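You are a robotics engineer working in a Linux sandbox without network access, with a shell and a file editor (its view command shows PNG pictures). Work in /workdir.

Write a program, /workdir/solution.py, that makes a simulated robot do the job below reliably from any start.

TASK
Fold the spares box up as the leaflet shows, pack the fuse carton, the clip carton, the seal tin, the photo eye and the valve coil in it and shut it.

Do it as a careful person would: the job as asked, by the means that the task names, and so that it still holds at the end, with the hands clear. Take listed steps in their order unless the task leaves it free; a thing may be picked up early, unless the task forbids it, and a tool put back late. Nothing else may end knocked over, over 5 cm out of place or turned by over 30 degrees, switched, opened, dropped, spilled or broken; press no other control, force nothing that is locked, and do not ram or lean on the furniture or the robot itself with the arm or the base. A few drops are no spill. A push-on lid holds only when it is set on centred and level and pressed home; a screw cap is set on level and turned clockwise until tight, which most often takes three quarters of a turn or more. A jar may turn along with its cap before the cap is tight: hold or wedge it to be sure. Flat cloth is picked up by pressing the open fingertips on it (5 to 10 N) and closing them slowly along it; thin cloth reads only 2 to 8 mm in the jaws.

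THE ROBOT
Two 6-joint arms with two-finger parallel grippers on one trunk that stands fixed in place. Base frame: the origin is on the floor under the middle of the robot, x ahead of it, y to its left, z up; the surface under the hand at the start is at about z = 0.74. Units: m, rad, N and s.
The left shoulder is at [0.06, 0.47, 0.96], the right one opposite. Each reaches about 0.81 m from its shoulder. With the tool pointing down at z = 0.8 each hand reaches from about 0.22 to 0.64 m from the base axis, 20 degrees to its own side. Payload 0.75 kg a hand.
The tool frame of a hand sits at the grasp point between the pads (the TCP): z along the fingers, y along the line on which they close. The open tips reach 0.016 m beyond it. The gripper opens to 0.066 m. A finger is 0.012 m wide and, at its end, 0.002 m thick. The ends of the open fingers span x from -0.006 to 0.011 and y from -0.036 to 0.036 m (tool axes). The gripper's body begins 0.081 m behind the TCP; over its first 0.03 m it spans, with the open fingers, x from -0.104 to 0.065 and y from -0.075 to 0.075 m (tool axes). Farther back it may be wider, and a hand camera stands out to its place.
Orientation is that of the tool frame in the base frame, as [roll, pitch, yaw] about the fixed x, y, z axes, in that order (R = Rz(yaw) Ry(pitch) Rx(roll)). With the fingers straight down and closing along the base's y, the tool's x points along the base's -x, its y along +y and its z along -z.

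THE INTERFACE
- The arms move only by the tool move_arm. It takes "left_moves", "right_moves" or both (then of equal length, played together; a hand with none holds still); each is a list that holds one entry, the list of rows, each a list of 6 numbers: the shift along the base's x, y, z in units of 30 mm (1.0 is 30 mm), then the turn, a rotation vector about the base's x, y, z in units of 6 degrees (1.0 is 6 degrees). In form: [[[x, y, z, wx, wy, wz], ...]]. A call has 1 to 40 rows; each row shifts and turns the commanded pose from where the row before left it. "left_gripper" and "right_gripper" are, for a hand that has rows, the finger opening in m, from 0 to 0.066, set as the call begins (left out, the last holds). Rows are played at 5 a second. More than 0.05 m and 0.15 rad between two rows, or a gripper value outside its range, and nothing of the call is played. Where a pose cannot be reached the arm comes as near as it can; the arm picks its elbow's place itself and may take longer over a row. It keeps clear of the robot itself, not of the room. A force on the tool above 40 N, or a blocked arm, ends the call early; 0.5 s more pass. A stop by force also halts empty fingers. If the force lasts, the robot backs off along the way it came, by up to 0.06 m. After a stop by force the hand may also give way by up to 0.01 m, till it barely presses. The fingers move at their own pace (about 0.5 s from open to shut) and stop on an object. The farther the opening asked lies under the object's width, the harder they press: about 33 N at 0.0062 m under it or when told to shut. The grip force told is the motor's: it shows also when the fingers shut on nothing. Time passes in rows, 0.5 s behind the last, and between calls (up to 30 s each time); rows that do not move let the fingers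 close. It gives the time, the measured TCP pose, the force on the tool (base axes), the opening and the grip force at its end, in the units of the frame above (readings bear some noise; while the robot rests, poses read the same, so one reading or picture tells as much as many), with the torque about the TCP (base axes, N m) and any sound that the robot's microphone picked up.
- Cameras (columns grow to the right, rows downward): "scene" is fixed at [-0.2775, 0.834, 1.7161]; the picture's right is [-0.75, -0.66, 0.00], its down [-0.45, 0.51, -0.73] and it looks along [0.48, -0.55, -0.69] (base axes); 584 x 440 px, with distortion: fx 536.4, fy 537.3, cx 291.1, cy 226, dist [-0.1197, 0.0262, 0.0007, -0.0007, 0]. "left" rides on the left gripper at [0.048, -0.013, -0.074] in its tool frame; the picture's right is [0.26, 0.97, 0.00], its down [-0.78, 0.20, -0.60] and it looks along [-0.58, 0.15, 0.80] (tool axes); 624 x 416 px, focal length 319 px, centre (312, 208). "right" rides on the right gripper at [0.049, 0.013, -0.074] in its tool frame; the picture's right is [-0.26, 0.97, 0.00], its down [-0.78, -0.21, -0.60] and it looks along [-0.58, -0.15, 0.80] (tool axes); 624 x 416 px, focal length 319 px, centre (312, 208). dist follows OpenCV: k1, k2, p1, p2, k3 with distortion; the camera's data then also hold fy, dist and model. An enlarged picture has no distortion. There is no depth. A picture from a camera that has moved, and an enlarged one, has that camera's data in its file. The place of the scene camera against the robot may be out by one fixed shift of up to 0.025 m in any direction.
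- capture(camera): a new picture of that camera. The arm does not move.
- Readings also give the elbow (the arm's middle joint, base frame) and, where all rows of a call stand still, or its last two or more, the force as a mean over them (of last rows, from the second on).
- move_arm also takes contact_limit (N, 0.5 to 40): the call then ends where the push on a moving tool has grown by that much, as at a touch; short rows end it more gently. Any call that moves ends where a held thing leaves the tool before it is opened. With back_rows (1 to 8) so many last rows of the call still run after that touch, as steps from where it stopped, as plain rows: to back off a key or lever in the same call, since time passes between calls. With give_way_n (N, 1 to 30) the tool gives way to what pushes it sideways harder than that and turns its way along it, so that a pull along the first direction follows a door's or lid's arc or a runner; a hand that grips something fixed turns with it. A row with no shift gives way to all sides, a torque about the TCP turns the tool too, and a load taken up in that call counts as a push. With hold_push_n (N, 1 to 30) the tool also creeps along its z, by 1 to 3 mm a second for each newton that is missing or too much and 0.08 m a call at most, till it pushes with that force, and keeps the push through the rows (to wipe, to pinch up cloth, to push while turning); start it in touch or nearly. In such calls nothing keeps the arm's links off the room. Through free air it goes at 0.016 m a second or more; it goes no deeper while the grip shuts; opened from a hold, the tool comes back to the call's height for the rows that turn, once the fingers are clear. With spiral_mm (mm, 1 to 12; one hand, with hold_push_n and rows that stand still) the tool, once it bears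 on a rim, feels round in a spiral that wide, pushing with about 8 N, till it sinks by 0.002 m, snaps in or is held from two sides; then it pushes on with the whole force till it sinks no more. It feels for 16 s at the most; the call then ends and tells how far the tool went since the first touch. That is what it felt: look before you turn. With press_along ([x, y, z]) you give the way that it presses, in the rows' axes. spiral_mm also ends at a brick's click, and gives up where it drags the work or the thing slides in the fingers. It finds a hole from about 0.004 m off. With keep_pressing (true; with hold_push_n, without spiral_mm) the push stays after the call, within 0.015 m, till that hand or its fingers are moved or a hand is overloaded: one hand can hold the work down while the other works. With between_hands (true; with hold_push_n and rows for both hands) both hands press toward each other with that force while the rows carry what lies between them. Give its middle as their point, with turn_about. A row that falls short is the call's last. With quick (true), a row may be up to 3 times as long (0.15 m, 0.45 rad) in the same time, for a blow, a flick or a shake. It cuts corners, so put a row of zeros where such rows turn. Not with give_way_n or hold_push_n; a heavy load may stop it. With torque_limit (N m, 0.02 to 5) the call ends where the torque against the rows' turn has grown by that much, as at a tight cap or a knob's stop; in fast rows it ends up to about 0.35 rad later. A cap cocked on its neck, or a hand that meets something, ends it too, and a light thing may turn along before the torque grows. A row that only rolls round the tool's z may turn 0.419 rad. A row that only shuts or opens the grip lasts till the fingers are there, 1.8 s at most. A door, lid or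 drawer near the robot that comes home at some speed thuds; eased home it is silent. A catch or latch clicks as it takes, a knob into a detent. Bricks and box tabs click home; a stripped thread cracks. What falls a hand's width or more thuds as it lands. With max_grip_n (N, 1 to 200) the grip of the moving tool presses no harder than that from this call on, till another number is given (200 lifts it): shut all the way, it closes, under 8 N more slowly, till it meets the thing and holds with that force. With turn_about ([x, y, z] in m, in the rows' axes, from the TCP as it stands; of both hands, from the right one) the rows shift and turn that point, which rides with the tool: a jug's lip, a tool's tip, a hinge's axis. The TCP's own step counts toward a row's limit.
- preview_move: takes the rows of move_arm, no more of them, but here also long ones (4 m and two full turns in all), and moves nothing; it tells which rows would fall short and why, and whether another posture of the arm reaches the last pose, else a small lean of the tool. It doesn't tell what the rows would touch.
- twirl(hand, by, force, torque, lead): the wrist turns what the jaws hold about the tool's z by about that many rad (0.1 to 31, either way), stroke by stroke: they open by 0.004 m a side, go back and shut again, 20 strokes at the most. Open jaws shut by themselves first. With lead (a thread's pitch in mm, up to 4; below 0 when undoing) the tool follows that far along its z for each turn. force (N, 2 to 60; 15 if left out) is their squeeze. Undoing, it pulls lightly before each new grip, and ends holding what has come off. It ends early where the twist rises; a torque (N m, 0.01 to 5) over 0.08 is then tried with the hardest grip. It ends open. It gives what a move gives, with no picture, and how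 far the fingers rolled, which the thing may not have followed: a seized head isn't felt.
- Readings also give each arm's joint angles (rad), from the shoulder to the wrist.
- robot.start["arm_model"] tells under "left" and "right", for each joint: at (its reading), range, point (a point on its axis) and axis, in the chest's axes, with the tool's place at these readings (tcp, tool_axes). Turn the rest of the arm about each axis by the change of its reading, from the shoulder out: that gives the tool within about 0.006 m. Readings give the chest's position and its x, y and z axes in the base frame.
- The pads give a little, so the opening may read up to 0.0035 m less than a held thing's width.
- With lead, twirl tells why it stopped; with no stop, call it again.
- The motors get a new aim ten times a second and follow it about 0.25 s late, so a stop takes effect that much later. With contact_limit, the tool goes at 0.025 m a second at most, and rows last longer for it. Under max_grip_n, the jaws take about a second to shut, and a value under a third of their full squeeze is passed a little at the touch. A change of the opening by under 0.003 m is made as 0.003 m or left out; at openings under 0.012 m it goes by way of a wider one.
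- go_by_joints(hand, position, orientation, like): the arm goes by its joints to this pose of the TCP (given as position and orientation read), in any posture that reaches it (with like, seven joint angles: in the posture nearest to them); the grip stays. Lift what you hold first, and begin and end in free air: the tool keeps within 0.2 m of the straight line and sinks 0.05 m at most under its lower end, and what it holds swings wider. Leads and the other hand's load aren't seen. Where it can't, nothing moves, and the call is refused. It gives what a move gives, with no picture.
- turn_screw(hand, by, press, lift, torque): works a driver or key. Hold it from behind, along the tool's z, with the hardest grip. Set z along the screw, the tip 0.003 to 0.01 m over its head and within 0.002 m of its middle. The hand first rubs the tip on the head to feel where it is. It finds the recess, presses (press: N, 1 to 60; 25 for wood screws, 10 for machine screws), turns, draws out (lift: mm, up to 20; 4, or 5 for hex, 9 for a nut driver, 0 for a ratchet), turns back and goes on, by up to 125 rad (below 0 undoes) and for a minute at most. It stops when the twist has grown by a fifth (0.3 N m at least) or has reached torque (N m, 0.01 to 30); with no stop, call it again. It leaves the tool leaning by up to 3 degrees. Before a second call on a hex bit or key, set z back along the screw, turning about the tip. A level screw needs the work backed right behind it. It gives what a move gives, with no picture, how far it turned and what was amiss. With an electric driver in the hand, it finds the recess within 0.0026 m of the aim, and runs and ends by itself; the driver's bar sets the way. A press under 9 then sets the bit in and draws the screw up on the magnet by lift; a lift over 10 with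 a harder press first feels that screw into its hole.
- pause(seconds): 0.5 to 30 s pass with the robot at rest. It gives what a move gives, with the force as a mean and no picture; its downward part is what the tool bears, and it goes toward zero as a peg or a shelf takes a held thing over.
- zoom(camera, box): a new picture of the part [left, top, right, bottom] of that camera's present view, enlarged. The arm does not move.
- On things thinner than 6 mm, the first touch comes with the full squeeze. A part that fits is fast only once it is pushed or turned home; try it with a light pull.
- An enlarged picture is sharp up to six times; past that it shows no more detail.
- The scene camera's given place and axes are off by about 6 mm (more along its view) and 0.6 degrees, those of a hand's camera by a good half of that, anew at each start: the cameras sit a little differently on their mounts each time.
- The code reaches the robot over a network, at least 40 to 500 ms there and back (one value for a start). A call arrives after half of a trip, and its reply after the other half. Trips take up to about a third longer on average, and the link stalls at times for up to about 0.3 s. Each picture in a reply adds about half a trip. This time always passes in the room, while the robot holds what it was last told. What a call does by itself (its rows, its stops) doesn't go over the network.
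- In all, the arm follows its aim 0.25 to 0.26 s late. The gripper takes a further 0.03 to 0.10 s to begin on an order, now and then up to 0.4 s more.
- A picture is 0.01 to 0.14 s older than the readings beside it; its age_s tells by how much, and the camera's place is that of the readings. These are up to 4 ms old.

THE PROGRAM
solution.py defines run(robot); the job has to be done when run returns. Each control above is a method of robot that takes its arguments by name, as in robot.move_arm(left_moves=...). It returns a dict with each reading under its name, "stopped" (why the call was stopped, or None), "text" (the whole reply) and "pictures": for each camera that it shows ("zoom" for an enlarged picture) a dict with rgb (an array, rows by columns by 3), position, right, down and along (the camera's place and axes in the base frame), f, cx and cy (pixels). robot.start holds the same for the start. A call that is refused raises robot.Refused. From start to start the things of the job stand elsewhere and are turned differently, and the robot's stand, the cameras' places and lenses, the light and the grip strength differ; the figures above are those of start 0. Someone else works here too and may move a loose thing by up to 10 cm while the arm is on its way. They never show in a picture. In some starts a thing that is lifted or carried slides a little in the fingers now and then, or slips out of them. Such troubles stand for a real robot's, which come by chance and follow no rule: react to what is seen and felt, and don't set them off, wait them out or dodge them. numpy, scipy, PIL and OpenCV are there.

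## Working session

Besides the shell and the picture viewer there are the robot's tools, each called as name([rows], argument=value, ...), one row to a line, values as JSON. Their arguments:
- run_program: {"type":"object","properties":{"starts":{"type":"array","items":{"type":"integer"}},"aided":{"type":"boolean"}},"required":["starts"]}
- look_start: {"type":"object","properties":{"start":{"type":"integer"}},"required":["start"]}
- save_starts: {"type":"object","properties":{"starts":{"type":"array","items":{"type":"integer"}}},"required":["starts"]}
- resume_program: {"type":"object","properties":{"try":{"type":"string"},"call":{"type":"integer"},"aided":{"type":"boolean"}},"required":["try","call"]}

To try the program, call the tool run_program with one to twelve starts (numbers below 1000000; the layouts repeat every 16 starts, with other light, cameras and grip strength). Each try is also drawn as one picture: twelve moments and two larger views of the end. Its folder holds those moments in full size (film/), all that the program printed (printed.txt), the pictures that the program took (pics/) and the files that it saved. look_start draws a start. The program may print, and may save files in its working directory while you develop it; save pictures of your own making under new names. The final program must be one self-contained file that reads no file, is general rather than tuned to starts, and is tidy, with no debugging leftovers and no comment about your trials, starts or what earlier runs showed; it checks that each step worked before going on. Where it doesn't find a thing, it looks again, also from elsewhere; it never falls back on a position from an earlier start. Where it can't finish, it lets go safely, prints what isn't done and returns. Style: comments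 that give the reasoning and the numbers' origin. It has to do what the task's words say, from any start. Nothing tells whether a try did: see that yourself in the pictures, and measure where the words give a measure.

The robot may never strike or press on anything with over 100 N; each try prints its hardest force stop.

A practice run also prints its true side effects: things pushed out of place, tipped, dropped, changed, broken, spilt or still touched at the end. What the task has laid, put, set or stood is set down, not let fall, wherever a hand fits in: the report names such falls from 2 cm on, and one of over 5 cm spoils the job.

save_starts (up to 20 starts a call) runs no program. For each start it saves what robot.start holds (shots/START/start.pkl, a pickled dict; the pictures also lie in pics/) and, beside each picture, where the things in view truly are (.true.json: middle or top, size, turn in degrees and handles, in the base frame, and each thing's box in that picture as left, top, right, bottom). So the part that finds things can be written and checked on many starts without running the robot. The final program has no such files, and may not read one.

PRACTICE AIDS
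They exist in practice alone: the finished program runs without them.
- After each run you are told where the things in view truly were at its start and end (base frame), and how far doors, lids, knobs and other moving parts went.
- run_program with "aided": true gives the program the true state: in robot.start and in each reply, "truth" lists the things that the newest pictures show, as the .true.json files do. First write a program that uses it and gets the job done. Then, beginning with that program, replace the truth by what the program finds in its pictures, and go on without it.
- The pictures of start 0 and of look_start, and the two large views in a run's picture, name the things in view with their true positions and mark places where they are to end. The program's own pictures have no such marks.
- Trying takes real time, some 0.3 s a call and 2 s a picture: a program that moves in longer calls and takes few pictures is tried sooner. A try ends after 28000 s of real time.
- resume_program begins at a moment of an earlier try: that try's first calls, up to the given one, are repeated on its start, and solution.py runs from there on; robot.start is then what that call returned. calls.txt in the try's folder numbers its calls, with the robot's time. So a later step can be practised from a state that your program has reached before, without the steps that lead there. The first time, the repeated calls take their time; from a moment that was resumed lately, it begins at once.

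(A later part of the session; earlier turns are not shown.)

```bash
cd /workdir; cat src/g_fold.py
```

```text
# ----------------------------------------------------------------------------------- folding

KEPT = 0.595  # share of the held angle that a crease keeps after HOLD seconds
HOLD = 6.5
LIFTED = 4.5  # an edge this high lets a fingertip under it
# Press and squeeze (N) and tilt of the fingertips' line, for one pinch after another. The
# press must hold the inner tip in place by friction while the squeeze holds the edge.
PINCHES = [(22, 10, 0), (24, 12, -0.6), (24, 12, 0.6), (24, 14, 0)]

# A panel that lies flat, in box axes: a point of its hinge, the ways out to its edge and along
# the hinge toward the working arm, its depth, the side for the hand's camera.
Flat = namedtuple('Flat', 'hinge out along depth camera')


def pinch_pose(box, arm, flat, inner, turn, width):
    return leaning_pose(box, arm, inner, flat.out * sind(turn) - UP * cosd(turn),
                        flat.out * cosd(turn) + UP * sind(turn), width, flat.camera, flat.along)


def pinch(bench, arm, flat, turn, attempt):
    """Raise a flat panel's edge, under which no finger fits yet.

    One fingertip presses just inside the crease, the other stands on the table against the
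    edge. The hand squeezes the panel between them and rolls about the inner tip.
    """
    box, out = bench.box, flat.out
    press, squeeze, rock = PINCHES[attempt % len(PINCHES)]
    width = min(OPEN, flat.depth + 13)
    level = rock - np.degrees(CARD / width)  # the outer tip stands lower by the card's thickness
    inner = flat.hinge + out * (flat.depth + 5 - width) + (CARD + 0.5) * UP

    def push(down):
        return -down * UP - 4 * box.along(out)  # the inward 4 N keep the outer tip at the edge

    bench.travel(arm, pinch_pose(box, arm, flat, inner + 8 * UP, level, width), width)
    bench.settle(arm, 1)
    arm.touch = TIP
    path = arm.line(pinch_pose(box, arm, flat, inner, level, width), 4)
    bench.play({arm: path + path[-1:]}, push={arm: np.outer((0, 0.35, 0.7, 1), -5 * UP)})
    inner = inner - 7 * out
    bench.play({arm: arm.line(pinch_pose(box, arm, flat, inner, level, width), 4)}, push={arm: push(5)})
    bench.play({arm: [arm.aim] * 2}, push={arm: [push(0.6 * press), push(press)]}, take_up=False)
    bench.squeeze(arm, width - 20, squeeze)

    held = arm.width
    inner = inner + out * (width - held) / 2
    arm.touch = apply(inverse(pinch_pose(box, arm, flat, inner, level, held)), box.point(inner))
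    steps = int(turn / 4.5)
    for k, angle in enumerate(np.linspace(0, turn, steps + 1)[1:], 1):
        x, z = held + 2 - flat.depth * (1 - cosd(angle)), flat.depth * sind(angle)  # from tip to edge
        roll = level + np.degrees(np.arctan2(z, x))
        T = pinch_pose(box, arm, flat, inner, roll, np.hypot(x, z) - 2)
        bench.play({arm: arm.follow([T])}, push={arm: push(press + 6)}, max_grip_n=squeeze + min(4, angle / 4))
        press -= max(0, arm.force[2] - 27)  # well under the force stop
        if arm.width < held - 12:  # the edge has slipped off; what it gained so far is kept
            break
        if k in (steps // 2, steps - 2, steps):
            bench.pause(2.5)
    # The press comes off first, and the fingers open before they roll back.
    bench.play({arm: arm.follow([lifted(T, 1), lifted(T, 3)])}, take_up=False, learn=False)
    back = [pinch_pose(box, arm, flat, inner + height * UP, share * roll, width)
            for share, height in ((1, 6), (1, 8), (0.7, 10), (0.4, 12), (0, 14))]
    bench.play({arm: arm.follow(back)}, {arm: width}, max_grip_n=200)


def sweep_pose(box, arm, flat, angle, tilt, off=0):
    """The open hand's outer finger behind the panel, its tip 12 mm past the edge."""
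    out = flat.out
    outward, inside = out * cosd(angle) + UP * sind(angle), UP * cosd(angle) - out * sind(angle)
    edge = flat.hinge + CARD / 2 * (UP - inside) + flat.depth * outward
    pad = tilt + 6  # the pads lean back by 6 degrees
    tip = edge - 12 * (out * sind(pad) + UP * cosd(pad) if angle < 90 - pad else outward)
    tip[2] = max(tip[2], np.clip(edge[2] - 6, 2.5, 4.5))  # no nearer to the table than the edge asks
    return leaning_pose(box, arm, tip + off * out, -out * sind(tilt) - UP * cosd(tilt),
                        UP * sind(tilt) - out * cosd(tilt), OPEN, flat.camera, flat.along, 5)


def sweep(bench, arm, flat, start, end, tilt):
    """Push a raised panel over to the angle end, hold it there and let it come back gently."""
    box = bench.box

    def poses(angles, off=0):
        return [sweep_pose(box, arm, flat, angle, tilt, off) for angle in angles]

    bench.travel(arm, lifted(*poses([start], 8 + tilt / 4), 5), OPEN)
    bench.go(arm, *poses([start], 4), 5, within=2)
    arm.touch = apply(inverse(*poses([90])), box.point(flat.hinge + (flat.depth - 12) * UP))
    angles = np.linspace(start, end, int((end - start) / 7) + 2)
    # The crease takes 4 N at the edge, and it takes as much again to wedge the finger under.
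    forces = [box.along(4 * UP * cosd(a) - 4 * flat.out * (sind(a) + max(0, 1 - a / 60))) for a in angles]
    bench.play({arm: arm.follow(poses(angles))}, push={arm: forces})
    bench.pause(HOLD)
    bench.play({arm: arm.follow(poses(np.linspace(end, 0.45 * end, 7)))}, learn=False)


def fold_flat(bench, name, flat, end, place, spots, stands, tilt=8):
    """Fold a flat panel until it stands within the range given; the arm at that end works."""
    arm, look_at = bench.arm_at(end), flat.hinge[1] + 15 * end
    held = [min(160, (stands[0] + 6) / KEPT)]
    pinches = count()

    def hands(box):
        inner = flat.hinge - 12 * flat.out + CARD * UP
        return ([sweep_pose(box, arm, flat, angle, tilt) for angle in np.linspace(15, held[0], 5)]
                + [pinch_pose(box, arm, flat, inner + height * UP, 29, OPEN) for height in (0, 10)])

    def step(_):
        bench.set_up(name, end, look_at, *place, spots, hands, [{name: 90}, {name: held[0]}])
        angle = bench.box.angles[name]
        if flat.depth * sind(angle) < LIFTED:
            pinch(bench, arm, flat, 36, next(pinches))
            bench.see(end, look_at, {name: 8})
            return
        sweep(bench, arm, flat, angle, held[-1], tilt)
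        # Folded this far, a side brings its ears down on the end walls, which bend them outward.
        bench.see(end, look_at, {name: KEPT * held[-1]} | {e: -15 for e in EARS if PANELS[e].parent == name})
        short = stands[0] + 3 - bench.box.angles[name]
        held.append(held[-1] + np.clip(short / KEPT, 0, 6) * (short < 30))

    bench.until(lambda: bench.box.angles[name] >= stands[0] + 2 - len(held), step, 16, bench.recheck(end, look_at, name))


def edge_place(bench, u, reach):
    """The x of the box that puts an edge that far from its middle where it can be pinched."""
    return bench.near_x + reach if u == NEAR else 510 - reach


def fold_side(bench, u):
    flat = Flat(vec(u * SIDE_X, -55, 0), u * X, -Y, SIDE_HEIGHT, -Y)
    spots = [(u * x, y) for x in (-10, 15, 40) for y in (45, 62)]
    fold_flat(bench, side(u), flat, FRONT, (edge_place(bench, u, SIDE_X + SIDE_HEIGHT), -35), spots, (86, 95))


def fold_wing(bench, u):
    flat = Flat(vec(u * WING_X, 253, 0), u * X, Y, WING_DEPTH, u * Y)
    spots = [(u * x, y) for x in (-15, 5, 25) for y in (165, 178)]
    fold_flat(bench, wing(u), flat, BACK, (edge_place(bench, u, WING_X + WING_DEPTH), -60), spots, (89, 100))


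def fold_flap(bench):
    """Short of square, so that it later springs against the front wall and holds the lid shut."""
    flat = Flat(vec(0, FLAP_Y, 0), Y, -X, FLAP_DEPTH, -X)
    spots = [(x, y) for x in (-45, -20, 0, 20, 45) for y in (160, 172)]
    fold_flat(bench, 'flap', flat, BACK, (360, -60), spots, (68, 84), tilt=25)


def take_card(bench, arm, name, above, *poses):
    """Come down over a standing panel's edge, go through the poses and grip it by its faces."""
    bench.travel(arm, above, 40)
    bench.settle(arm, 4)
    for T in poses:
        bench.go(arm, T, within=2)
    bench.squeeze(arm, 0, 15)
    if arm.width < 0.7:  # the pads give, so the card reads 2 mm
        raise Trouble(f'the {name} was not between the fingers')


def ear_pose(box, u, v, flip, angle, stand, height=28):
    """Fingers from above on both faces of an ear, 46 mm from its hinge; stand: the side's angle.

    The wrist has no turn to spare for an ear that is bent outward, so it then only shifts.
    """
    up = u * X * cosd(stand) + UP * sind(stand)
    outward, camera = (v * Y * cosd(a) + (UP * cosd(stand) - u * X * sind(stand)) * sind(a) for a in (angle, max(angle, 0)))
    return grip_pose(box, vec(u * SIDE_X, v * EAR_Y, CARD / 2) + height * up + 46 * outward, -up, flip * camera)


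def fold_ear(bench, u, v):
    """An ear is gripped and turned by the wrist, as a mere push would bend its side instead."""
    name, arm, held = ear(u, v), bench.arm_at(v), 152
    look = bench.recheck(v, 80 * v, name, side(u))

    def flip(box, u):
        angles = np.linspace(box.angles[ear(u, v)], held, 20)
        return max((1, -1), key=lambda f: min(arm.ease(ear_pose(box, u, v, f, a, 89)) for a in angles))

    def hands(box):
        return [ear_pose(box, k, v, way, a, 85)
                for k in (NEAR, FAR) for way in [flip(box, k)] for a in (-20, 40, 100, held)]

    def step(attempt):
        spots = [(x, -v * y) for x in (-25, 0, 25) for y in (45, 65, 95)]
        bench.set_up(('ears', v), v, 80 * v, 370, 32 if v == BACK else -52, spots, hands)
        look()
        box = bench.box
        found, stand, way = box.angles[name], box.angles[side(u)], flip(box, u)
        start, end = max(found, 0), held + 4 * attempt

        def at(angle, stand=89, height=28):  # the side is kept square: bent outward, it would stay so
            return ear_pose(box, u, v, way, angle, stand, height)

        take_card(bench, arm, name, at(found, stand, 66), at(found, stand), at(start, stand))
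        bench.play({arm: arm.follow([at(a, np.interp(a - start, (0, 20), (stand, 89)))
                                     for a in np.linspace(start, end, 22)])})
        bench.settle(arm, 2, 2)
        bench.pause(HOLD + 0.5)
        bench.play({arm: arm.follow([at(a) for a in np.linspace(end, KEPT * end, 9)])})
        bench.play({arm: [arm.aim] + arm.line(at(KEPT * end, height=62))}, {arm: 20}, max_grip_n=200)
        bench.see(v, 80 * v, {name: KEPT * end, side(u): stand})

    bench.until(lambda: bench.box.angles[name] > 78, step, 4, look)


INNER_WALL = Flat(vec(0, 55 - EDGE_Y, 0), -Y, -X, 55, -X)  # bends at both creases of the wall top
FRONT_CREASES = ('front wall', 'wall top', 'inner wall')


def front_state(box):
    """The front wall's angle, and the roll of the inner wall against it."""
    front, top, inner = (box.angles[name] for name in FRONT_CREASES)
    return front, top + inner


def front_angles(front, roll):
    return dict(zip(FRONT_CREASES, (front, roll / 2, roll / 2)))


def front_ray(angle):
    return ray(angle) * (1, -1, 1)


PUSH_OPENING = 50


def push_pose(box, arm, front, roll, r, off=0):
    """The outer fingertip behind the inner wall, r from its hinge. At first it lies flat, as a wedge."""
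    slope, depth = front + roll, EDGE_Y - INNER_Y
    tilt = np.interp(slope, (50, 130), (38, 8))
    edge = on_inner_wall(front, roll, depth, np.interp(roll, (35, 100), (0.3, 0.72)))
    tip = edge - (depth - r) * front_ray(max(slope, 84 - tilt))
    tip[2] = max(tip[2], 2.5)
    return leaning_pose(box, arm, tip - off * Y, -front_ray(90 - tilt), -front_ray(-tilt), PUSH_OPENING, -X, -X)


# Stages of rolling the inner wall over: the roll, the front wall's angle, the hand's tilt and
# the play left to the finger outside.
ROLL_STAGES = np.array([(60, 84, 47, 2), (75, 84, 36, 2), (90, 84, 23, 1), (105, 86, 12, 1), (120, 89, 2, 0),
                        (135, 90, -4, 0), (150, 90, -7, 0), (162, 90, -10, 1)])


def roll_pose(box, arm, front, roll):
    """One fingertip on the inner wall, the other outside the front wall. Also gives the opening."""
    tilt, play = (np.interp(roll, ROLL_STAGES[:, 0], column) for column in ROLL_STAGES.T[2:])
    width = (on_inner_wall(90, roll, 39, 0.7)[1] + END_Y + CARD / 2 + play) / cosd(tilt)
    tilt = min(50, tilt + 90 - front)
    closing = front_ray(180 - tilt)
    outer = on_inner_wall(front, roll, 39, 0.7) - width * closing
    return leaning_pose(box, arm, outer, -front_ray(90 - tilt), closing, width, -X, -X), width


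def push_front(bench, arm, r, stages, back):
    """Set the fingertip at r and push through the stages: front wall, roll, r and force.

    A fingertip that slid toward the hinge would buckle the inner crease, so r only grows.
    """
    box = bench.box
    start = (*np.maximum(front_state(box), 0), r, 0)
    way = [start] + [stage for stage in stages if sum(stage[:2]) > sum(start[:2]) + 10]

    def play(states):
        """The push is square to the wall, at last straight down; the wedge takes 2 N more."""
        forces = [box.along(force * front_ray(min(front + roll + 80, 265)) + 2 * Y * max(0, 1 - front / 40))
                  for front, roll, _, force in states]
        bench.play({arm: arm.follow([push_pose(box, arm, *state[:3]) for state in states])}, push={arm: forces})

    bench.travel(arm, lifted(push_pose(box, arm, *start[:3], 22), 5), PUSH_OPENING)
    bench.settle(arm, 2)
    bench.go(arm, push_pose(box, arm, *start[:3], 2), within=2)
    arm.touch = TIP - PUSH_OPENING / 2 * np.sign(arm.aimed()[:3, 1] @ box.along(Y)) * Y
    for a, b in zip(way, way[1:]):
        play(np.linspace(a, b, 5)[1:])
    bench.pause(HOLD)
    play(np.vstack([np.linspace(a, b, 5)[1:] for a, b in zip([way[-1], *back], back)]))
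    bench.relax(arm)


def raise_front(bench, arm):
    roll = front_state(bench.box)[1] + 12  # the two upper creases give that much and spring back
    stages = [(front, roll, 36 + front / 30, 2.5) for front in (15, 35, 55, 75, 90)]
    push_front(bench, arm, 36, stages, [(42, roll - 12, 39, 0)])


def crease_wall_top(bench, arm):
    """Of two creases this close together, the one that gave first would take all the bending.

    Only a push near them loads the lower one so much more (by a third) that it is the one to
    give. Ears stand up to 3 mm too high and the wall top would shove them in, so the front wall
    leans back while the inner wall comes down on them.
    """
    roll = front_state(bench.box)[1] + 8
    stages = [(72, roll, 16, 2), (90, roll + 5, 17, 4), (90, 55, 18, 10), (90, 68, 19, 10), (87, 82, 20, 10),
              (85, 96, 21, 10), (86, 110, 22, 10), (89, 122, 23, 10), (90, 132, 24, 10)]
    push_front(bench, arm, 16, stages, [(85, 80, 24, 2), (42, 65, 24, 0)])


def lock_tabs(bench, arm):
    """Shut the fingers on both walls and push the tabs down. Tells whether they clicked.

    The tabs drag over the base, so the inner wall has to rise by their length before it can
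    drop into the slots. Rocking the hand shifts it against the front wall either way.
    """
    clicks = bench.clicks

    def rocked(T, angle):
        return turn_about(apply(T, TIP), np.radians(angle) * bench.box.hand * bench.box.along(X)) @ T

    for _ in range(6):
        if arm.width > 12:
            bench.go(arm, shifted(rocked(arm.tool(), 3), bench.box.along((0, -1, 1))), width=0, learn=False)
    bench.squeeze(arm, 0, 16)
    top = arm.aimed()
    for depth in (3, 6, 9, 12):
        if bench.clicks < clicks + 2:
            bench.go(arm, lifted(rocked(top, -depth), -depth), learn=False, max_grip_n=16)
    bench.relax(arm)
    return bench.clicks > clicks


def roll_front(bench, arm):
    """Stand the front wall against the ears, roll the inner wall over them and lock it."""
    box = bench.box
    front, roll = front_state(box)

    def roll_through(stages):
        for angle, stand, *_ in stages:
            T, width = roll_pose(box, arm, stand, angle)
            bench.go(arm, T, 6, width, push={arm: np.zeros(3)}, max_grip_n=200)

    def arc(start, end):
        bench.play({arm: arm.follow([roll_pose(box, arm, *state)[0] for state in np.linspace(start, end, 8)])})

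    bench.travel(arm, *roll_pose(box, arm, front - 12, roll - 8))
    bench.settle(arm, 2)
    arc((front - 12, roll - 8), (82, roll))
    for _ in range(3):
        roll_through(ROLL_STAGES[ROLL_STAGES[:, 0] > roll + 5])
        if lock_tabs(bench, arm):
            bench.squeeze(arm, 30, 200)
            return True
        # The sprung wall would hook a finger that left upward, so the hand goes back as it came.
        roll = 90
        roll_through(ROLL_STAGES[ROLL_STAGES[:, 0] >= roll][-2::-1])
        if not bench.other(arm).load.any():  # no longer pinned, the box may have moved
            break
    arc((84, roll), (40, roll))
    return False


def fold_front(bench):
    arm, pinches = bench.arm_at(FRONT), count()

    def hands(box):
        return ([push_pose(box, arm, 90, 110, 22), pinch_pose(box, arm, INNER_WALL, vec(0, -129, CARD), 42, OPEN)]
                + [roll_pose(box, arm, 90, roll)[0] for roll in (75, 105, 150)])

    def step(_):
        bench.set_up('front wall', FRONT, -110, 370, -20, list(product((-15, 0, 15), (20, 35, 50))), hands)
        front, roll = front_state(bench.box)
        if on_inner_wall(front, roll, EDGE_Y - INNER_Y, 0.5)[2] < LIFTED:
            pinch(bench, arm, INNER_WALL, 45, next(pinches))
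            bench.see(FRONT, -130, front_angles(1, 8))
        elif front < 35:
            raise_front(bench, arm)
            bench.see(FRONT, -110, front_angles(52, roll))
        elif roll < 58:
            crease_wall_top(bench, arm)
            bench.see(FRONT, -110, front_angles(52, 75))
        else:
            clicked = roll_front(bench, arm)
            bench.see(FRONT, -80, front_angles(90, 180) if clicked else front_angles(55, 105))

    def locked():  # nothing but its tabs would keep the inner wall rolled this far
        front, roll = front_state(bench.box)
        return front > 80 and roll > 160

    bench.until(locked, step, 14, bench.recheck(FRONT, -100, *FRONT_CREASES))
```

```bash
cd /workdir; cat src/a_geometry.py src/b_hand.py src/c_arm.py
```

```text
"""Fold the spares box as its leaflet shows, pack the five parts and shut it.

Lengths are in millimetres and forces in newtons. Angles are in degrees, but for joint
angles, rotation vectors and yaws, which are in radians. The work frame is the robot's base
frame lifted to the table top. Poses are 4 x 4 matrices.

The plan follows from how the card and the arms behave:
- A crease keeps only about 0.6 of the angle at which it was held for some seconds. So every
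  panel is folded well past square and held there, and then stands by itself.
- The box weighs next to nothing, so one hand pins it while the other folds.
- The arms are read some degrees wrong and their joints stick. The flat blank is a target of
  known size, so the hand cameras first use it to calibrate both arms.
- After every step a hand camera measures the box, and a step that fell short is done again.
"""
from collections import namedtuple
from itertools import count, islice, product

import cv2
import numpy as np
from scipy.ndimage import map_coordinates
from scipy.optimize import least_squares

TABLE_HEIGHT = 740.0
X, Y, UP = np.eye(3)


class Trouble(Exception):
    """A step could not be carried out as planned."""


# --------------------------------------------------------------------------------- geometry

def vec(*values):
    return np.array(values, float)


def sind(angle):
    return np.sin(np.radians(angle))


def cosd(angle):
    return np.cos(np.radians(angle))


def length(v):
    return np.linalg.norm(v, axis=-1)


def unit(v):
    return np.asarray(v, float) / length(v)[..., None]


def cross(a, b):
    return vec(a[1] * b[2] - a[2] * b[1], a[2] * b[0] - a[0] * b[2], a[0] * b[1] - a[1] * b[0])


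def wrapped(angle):
    return (angle + np.pi) % (2 * np.pi) - np.pi


def angle_about(axis, a, b):
    """The turn about the axis that brings a in line with b."""
    return np.arctan2(axis @ cross(a, b), a @ b - (a @ axis) * (b @ axis))


def rotation(v):
    return cv2.Rodrigues(np.asarray(v, float))[0]


def rotation_vector(R):
    return cv2.Rodrigues(np.ascontiguousarray(R))[0].ravel()


def pose(R=np.eye(3), p=0):
    T = np.eye(4)
    T[:3, :3], T[:3, 3] = R, p
    return T


def turn_about(point, v):
    R = rotation(v)
    return pose(R, point - R @ point)


def inverse(T):
    return pose(T[:3, :3].T, -T[:3, :3].T @ T[:3, 3])


def apply(T, points):
    return np.asarray(points) @ T[:3, :3].T + T[:3, 3]


def nudge(v):
    """The pose for a shift and a rotation vector; twist() is its inverse."""
    return pose(rotation(v[3:]), v[:3])


def twist(T):
    return np.r_[T[:3, 3], rotation_vector(T[:3, :3])]


def difference(A, B):
    """Shift and rotation vector that lead from A to B, in the work frame's axes."""
    return np.r_[B[:3, 3] - A[:3, 3], rotation_vector(B[:3, :3] @ A[:3, :3].T)]


def shifted(T, shift):
    return pose(T[:3, :3], T[:3, 3] + shift)


def lifted(T, height):
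    return shifted(T, height * UP)


def backed(T, distance):
    return shifted(T, -distance * T[:3, 2])


def on_table(x, y, yaw):
    return pose(rotation(yaw * UP), (x, y, 0))


def ray(angle):
    """A direction in the y-z plane, turned from y toward z."""
    return vec(0, cosd(angle), sind(angle))


def jacobian(f, x, steps):
    base = f(x)
    return np.stack([(f(x + d) - base) / d.sum() for d in np.diag(steps)], axis=-1)
# ------------------------------------------------------------------------------ hand's shape
# In tool axes, from the data sheet's outline and from what the hand cameras show of the hands.

OPEN = 66.0
TIP = vec(3, 0, 16)  # middle of the fingers' end, which is 10 mm broad
BODY = [((-30, -75, -111), (30, 75, -76)),  # finger rail
        ((30, -32, -105), (65, 32, -66)),  # camera
        ((-110, -28, -140), (-30, 28, -90)),  # bracket opposite the camera
        ((-35, -38, -225), (35, 38, -100))]  # motor
BODY_POINTS = np.array([p for low, high in BODY for p in product(*np.linspace(low, high, 4).T)])
WRIST = vec(0, 0, -200)


def finger_bounds(back):
    """A finger's section so far behind its end: x from, x to, pad, outer face."""
    return (np.maximum(-28, -2 - 0.42 * back), np.minimum(28, 8 + 0.33 * back),
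            0.105 * back, np.minimum(26, 1.5 + 0.51 * back))


def hand_points(T, width):
    back = np.linspace(0, 91, 8)
    x0, x1, pad, outer = finger_bounds(back)
    fingers = [np.c_[x, side * (width / 2 + y), TIP[2] - back]
               for x in (x0, x1) for y in (pad, outer) for side in (1, -1)]
    return apply(T, np.vstack([BODY_POINTS, *fingers]))


def clearance(T, width, points):
    """How far the points stay from a hand at T (below zero: inside it, or between its fingers)."""
    p = apply(inverse(T), points)
    x, y, back = p[:, 0], abs(p[:, 1]) - width / 2, TIP[2] - p[:, 2]
    x0, x1, _, outer = finger_bounds(np.maximum(back, 0))
    gaps = [0.9 * np.max([x0 - x, x - x1, y - outer, -back, back - 94], axis=0)]
    gaps += [np.maximum(low - p, p - high).max(axis=1) for low, high in BODY]
    return np.min(gaps, initial=99)


def tool_axes(z, camera):
    """Tool axes with the fingers along z and the camera on the given side."""
    z = unit(z)
    x = unit(camera - (camera @ z) * z)
    return np.stack([x, cross(z, x), z], axis=1)


def low_corner(R):
    """The part of the fingers' end that meets a level surface first."""
    return TIP + 5 * np.clip(-8 * R[2, 0], -1, 1) * X


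def tip_at(point, R):
    return pose(R, point - R @ low_corner(R))
# -------------------------------------------------------------------------------------- arms

JOINTS = [0, 1, 3, 4, 5, 6]  # the third of the seven readings belongs to no joint
# Each joint rests this far (rad) short of its command, held by friction, and gives way to a
# load like a spring (N mm / rad). Both as measured on these arms, from shoulder to wrist.
SLACK = vec(0.0028, 0.0125, 0.0075, 0.004, 0.0055, 0.003)
STIFFNESS = 1000 * vec(62, 285, 240, 90, 125, 10)
SAG = 10.0  # an arm's weight bends it as this force at its wrist would
PLATFORM = vec(180, 110)  # the robot keeps its hands off its platform, which ends at this x and z
BLOCKED = 20.0  # friction alone reads as up to 15 N; a hand that feels more has met something
REACH = 585.0  # shoulder to wrist; at 606 mm the elbow is straight and steers no more
SLID_OUT = 'left the tool'  # the robot also stops for card that slides out of the fingers, which is no harm


class Arm:
    """One arm: its kinematics, its calibration and the state of its commands."""

    def __init__(self, start, name):
        self.name = name
        self.side = 1 if name == 'left' else -1
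        model = start['arm_model'][name]
        chest = (1000 * start['chest position'][2] - TABLE_HEIGHT) * UP
        self.home = np.array(model['at'])[JOINTS]
        self.limits = np.array(model['range'])[JOINTS]
        self.points = 1000 * np.array(model['point'])[JOINTS] + chest
        self.axes = unit(np.array(model['axis'])[JOINTS])
        x, _, z = np.array(model['tool_axes'])
        self.home_tool = pose(tool_axes(z, x), 1000 * np.array(model['tcp']) + chest)
        self.shoulder = self.points[1]
        self.read(start)

        tcp = 1000 * np.array(start[name + '_position']) - TABLE_HEIGHT * UP
        roll, pitch, yaw = start[name + '_orientation']
        axes = rotation(yaw * UP) @ rotation(pitch * Y) @ rotation(roll * X)
        lens = start['pictures'][name]
        camera = pose(tool_axes(lens['along'], np.array(lens['right'])),
                      1000 * np.array(lens['position']) - TABLE_HEIGHT * UP)
        self.mount = inverse(pose(axes, tcp)) @ camera
        self.calibrate(np.zeros(18))

        self.aim = self.q  # the readings that the last move was to end at
        self.sent = self.q + self.sag(self.q)  # the joints' present order
        self.command = self.chain(self.sent)[-1]  # the same as a pose, which the next row starts from
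        self.way = np.zeros(6)  # the way each joint went last
        self.push = np.zeros(3)  # the force that the hand is to exert
        self.touch = TIP  # where on the tool that force acts
        self.load = np.zeros(6)  # the part of the joints' order that makes it
        self.cargo = 0  # while it carries a part, the opening below which that is gone

    def read(self, reply):
        self.q = np.array(reply[self.name + '_joint angles'])[JOINTS]
        self.width = 1000 * reply[self.name + '_gripper_width']
        self.force = np.array(reply[self.name + '_force'])
        self.grip = reply[self.name + '_grip_force']

    def calibrate(self, errors):
        """Errors: six joint offsets, then the twists of the arm's stand and of its camera."""
        self.errors = errors
        self.stand = shifted(turn_about(self.shoulder, errors[9:12]), errors[6:9])
        self.eye = self.mount @ nudge(errors[12:])

    def chain(self, q):
        """What the joints do to each link, and last the tool's pose as the robot reckons it."""
        links = [np.eye(4)]
        for point, axis, turn in zip(self.points, self.axes, q - self.home):
            links.append(links[-1] @ turn_about(point, axis * turn))
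        return links[:6] + [links[6] @ self.home_tool]

    def tool(self, q=None):
        return self.stand @ self.chain((self.q if q is None else q) + self.errors[:6])[-1]

    def aimed(self):
        return self.tool(self.aim)

    def camera(self, q=None):
        return self.tool(q) @ self.eye

    def levers(self, q, point):
        """How a point of the tool moves with each joint."""
        *links, tool = self.chain(q)
        point = apply(tool, point)
        return np.array([cross(link[:3, :3] @ axis, point - apply(link, on_axis))
                         for link, axis, on_axis in zip(links, self.axes, self.points)])

    def give(self, q, point, force):
        """How far past q the joints are ordered to exert that force at a point of the tool."""
        return self.levers(q, point) @ force / STIFFNESS

    def sag(self, q):
        return self.give(q, WRIST, SAG * UP)

    def span(self, T):
        """Distance from shoulder to wrist."""
        return length(apply(T, WRIST) - apply(self.stand, self.shoulder))

    def solve(self, T):
        """Joint readings for the pose, with the elbow up and the wrist bent down; or None."""
        move = inverse(self.stand) @ T @ inverse(self.home_tool)
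        a, (_, shoulder, elbow, _, wrist, _) = self.axes, self.points
        goal = apply(move, wrist) - shoulder
        upper, fore = elbow - shoulder, wrist - elbow
        cosine = (goal @ goal - upper @ upper - fore @ fore) / (2 * length(upper) * length(fore))
        if abs(cosine) > 0.999:
            return None
        q = np.zeros(6)
        q[0] = angle_about(a[0], upper + fore, goal)
        bent = angle_about(a[2], upper, fore)
        q[2] = np.sign(bent) * np.arccos(cosine) - bent
        R = rotation(a[0] * q[0])
        q[1] = angle_about(a[1], upper + rotation(a[2] * q[2]) @ fore, R.T @ goal)
        # The last three axes meet in the wrist and make up the rest of the turn.
        rest = (R @ rotation(a[1] * q[1]) @ rotation(a[2] * q[2])).T @ move[:3, :3]
        bent = angle_about(a[4], a[3], a[5])
        q[4] = np.sign(bent) * np.arccos(np.clip(a[3] @ rest @ a[5], -1, 1)) - bent
        R = rotation(a[4] * q[4])
        q[3] = angle_about(a[3], R @ a[5], rest @ a[5])
        q[5] = angle_about(a[5], a[4], (rotation(a[3] * q[3]) @ R).T @ rest @ a[4])
        q = wrapped(q + self.home - self.errors[:6])
        return q if (q > self.limits[:, 0]).all() and (q < self.limits[:, 1]).all() else None

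    def ease(self, T, press=0):
        """The smallest margin of a pose, in millimetres or degrees; it should be above zero.

        A wrist that is nearly straight or far rolled may flip over between two rows. To press,
        the hand is ordered down and toward the robot, and even that order must clear the platform.
        """
        q = self.solve(T)
        if q is None:
            return -99
        roll, bend, spin = np.degrees(abs(q[3:]))
        ordered = hand_points(self.chain(q + self.give(q, TIP, -press * UP))[-1], OPEN)
        room = (ordered[:, ::2] - PLATFORM).max(axis=1).min()
        return min(REACH - self.span(T), bend - 14, (85 - roll) / 2, (165 - spin) / 2, room)

    def follow(self, poses):
        path = [self.solve(T) for T in poses]
        if any(q is None for q in path):
            raise Trouble(f'the {self.name} arm cannot reach that far')
        if len(path) > 1 and abs(np.diff(path, axis=0)).max() > np.pi:
            raise Trouble(f'the {self.name} wrist cannot turn that far')
        return path

    def line(self, T, pace=15, start=None):
        """A straight path to T, with at most pace mm and 0.1 rad to a row."""
        A = self.aimed() if start is None else start
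        d = difference(A, T)
        rows = int(max(length(d[:3]) / pace, length(d[3:]) / 0.1)) + 1
        return self.follow([pose(rotation(t * d[3:]) @ A[:3, :3], A[:3, 3] + t * d[:3])
                            for t in np.arange(1, rows + 1) / rows])

    def carry(self, q, point):
        """The first three joints alone bring the TCP to the point, so the wrist cannot flip."""
        q = q.copy()
        for _ in range(6):
            J = self.levers(q, np.zeros(3))[:3]
            q[:3] += np.linalg.solve(J @ J.T + 100 * np.eye(3), J @ (point - self.tool(q)[:3, 3]))
        return q

    def glide(self, start, end):
        """Through free air: the TCP on a straight line, the wrist's joints evenly."""
        a, b = self.tool(start)[:3, 3], self.tool(end)[:3, 3]
        rows = int(max(abs(end - start).max() / 0.14, length(b - a) / 40)) + 1
        return [self.carry(start + t * (end - start), a + t * (b - a)) for t in np.arange(1, rows + 1) / rows]

    def commands(self, path, forces, take_up):
        """Tool poses to order so that the joints really pass the path and push as asked.

        Every joint that is to move is ordered past its goal by its slack. With take_up an
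        extra first row only takes up that slack, so that all joints set off together.
        """
        free = self.sent - self.load
        at = self.aim if self.load.any() else self.q
        orders = []
        for k, q in enumerate(path):
            moves = abs(q - at) > 0.0011  # one step of the readings
            self.way = np.where(moves, np.sign(q - at), self.way)
            lead = self.sag(q) + self.way * SLACK
            if take_up and k == 0:
                orders.append(np.where(moves, at + lead, free) + self.load)
            at, free = np.where(moves, q, at), np.where(moves, q + lead, free)
            self.push = forces[min(k, len(forces) - 1)]
            self.load = self.give(q, self.touch, self.push)
            orders.append(free + self.load)
        self.sent, self.aim = orders[-1], path[-1]
        return [self.chain(q)[-1] for q in orders]

    def infer_order(self, before):
        """Rows are only steps, and the robot may cut them short, so their sum drifts.

        A joint that has moved sits at the edge of its slack, and any other lies within it.
        """
        lag = self.sent - self.q - self.sag(self.q)
        miss = lag - self.way * SLACK
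        doubt = np.clip(0.3 * miss, -SLACK, SLACK)  # friction is not the same twice
        moved = (self.q - before) * self.way > 0.001
        self.sent = self.sent - np.where(moved, miss - doubt, lag - np.clip(lag, -SLACK, SLACK))
        self.command = self.chain(self.sent)[-1]

    def spring(self, shift):
        """The force that it takes to bend the arm by that shift of its fingertips."""
        levers = self.levers(self.q, TIP)
        return np.linalg.solve(levers.T @ (levers / STIFFNESS[:, None]), shift)

    def trim_press(self):
        """Have the next row make up for a press that is clearly off; friction blurs it by 8 N."""
        excess = self.force[2] + self.push[2]
        if self.push[2] < 0 and not -8 < excess < 12:
            self.command = self.chain(self.sent - self.give(self.q, TIP, (excess - 3 * np.sign(excess)) * UP))[-1]
            return True
        return False

    def forget_command(self):
        self.aim = self.sent = self.q
        self.way, self.load, self.push = np.zeros(6), np.zeros(6), np.zeros(3)


class Rig:
    """Both arms, and every call to the robot."""

    def __init__(self, robot):
        self.robot = robot
        self.left, self.right = self.arms = [Arm(robot.start, n) for n in ('left', 'right')]
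        self.clicks = 0

    def note(self, reply):
        for arm in self.arms:
            arm.read(reply)
        self.clicks += str(reply.get('heard', '')).count('click')
        return reply

    def send(self, poses, grip, options):
        """Order the poses, cut into rows under the limits of 50 mm and 0.15 rad.

        Returns why the robot stopped, or None.
        """
        rows = {arm: [] for arm in poses}
        for goals in zip(*poses.values()):
            steps = [difference(arm.command, T) for arm, T in zip(poses, goals)]
            parts = int(max(max(length(d[:3]) / 48, length(d[3:]) / 0.145) for d in steps)) + 1
            for arm, T, d in zip(poses, goals, steps):
                rows[arm] += [(np.r_[d[:3] / 30, np.degrees(d[3:]) / 6] / parts).tolist()] * parts
                arm.command = T
        widths = {arm.name + '_gripper': float(np.clip(w / 1000, 0, 0.066)) for arm, w in grip.items()}
        for k in range(0, max(map(len, rows.values())), 40):
            moves = {arm.name + '_moves': [rows[arm][k:k + 40]] for arm in rows}
            clenched = [arm for arm in self.arms if arm.width < 0.7 and arm.grip > 13 and not grip.get(arm)]
            stopped = self.note(self.robot.move_arm(**moves, **widths, **options))['stopped']
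            # A force stop just after the last row is not told, but it also slackens empty fingers.
            if not stopped and any(arm.grip < 2 for arm in clenched):
                stopped = 'by force'
            if stopped:
                # After a stop the robot takes the measured poses of both arms as their orders.
                for arm in self.arms:
                    arm.command = arm.chain(arm.q)[-1]
                return stopped
        return None

    def order(self, poses, grip, options):
        """The same, but after a stop a hand that was pinning the box is made to press again."""
        idle = {arm: [arm.command] * 2 for arm in self.arms if arm not in poses}
        stopped = self.send(poses, grip, options)
        if stopped:
            shut = {arm: 0 for arm in idle if arm.width < 0.7}
            again = idle and self.send(idle, shut, {})
            for _ in range(3):
                if again and SLID_OUT in again:
                    again = self.send(idle, shut, {})
            if not again and any(arm.trim_press() for arm in idle):
                again = self.send(idle, {}, {})
            for arm in self.arms if again else poses:
                arm.forget_command()
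        return stopped

    def play(self, paths, grip=None, push=None, take_up=True, learn=True, **options):
        """Move arms along joint paths, one entry to a row.

        grip: openings to set. push: a force for the hand to exert, or one for each row.
        A stop by force is Trouble, unless the hands were told to push.
        """
        rows = max(map(len, paths.values()))
        paths = {arm: list(path) + [path[-1]] * (rows - len(path)) for arm, path in paths.items()}
        before = {arm: arm.q for arm in paths}
        orders = {arm: arm.commands(path, np.atleast_2d((push or {}).get(arm, np.zeros(3))), take_up)
                  for arm, path in paths.items()}
        stopped = self.order(orders, grip or {}, options)
        if any(arm.cargo and (stopped or arm.width < arm.cargo) for arm in paths):
            raise Trouble('a part has slipped or met something')
        if not stopped:
            for arm in paths:
                if learn and not arm.load.any() and length(arm.force) < BLOCKED:
                    arm.infer_order(before[arm])
        elif SLID_OUT in stopped:
            k = np.argmin(sum(abs(np.array(path) - arm.q).sum(axis=1) for arm, path in paths.items()))
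            self.play({arm: path[k:] for arm, path in paths.items()}, grip, None, False, learn, **options)
        elif not push:
            raise Trouble('a hand met something')

    def go(self, arm, T, pace=15, width=None, within=None, **options):
        self.play({arm: arm.line(T, pace)}, None if width is None else {arm: width}, **options)
        if within:
            self.settle(arm, within)

    def settle(self, arm, within, tries=3):
        for _ in range(tries):
            if length(difference(arm.tool(), arm.aimed())[:3]) > within:
                self.play({arm: [arm.aim]}, take_up=False)

    def relax(self, arm):
        """Stop pushing: the arm is ordered to where it is."""
        arm.forget_command()
        arm.sent = arm.q + arm.sag(arm.q)
        self.order({arm: [arm.chain(arm.sent)[-1]]}, {}, {})

    def squeeze(self, arm, width, force):
        """A row that moves nothing else lasts until the fingers are there."""
        self.order({arm: [arm.command]}, {arm: width}, {'max_grip_n': force})

    def pause(self, seconds):
        self.note(self.robot.pause(seconds=seconds))

    def photograph(self, arm):
        self.pause(0.5)  # the arm follows late, and a picture is older than its readings
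        return self.robot.capture(camera=arm.name)['pictures'][arm.name]
```

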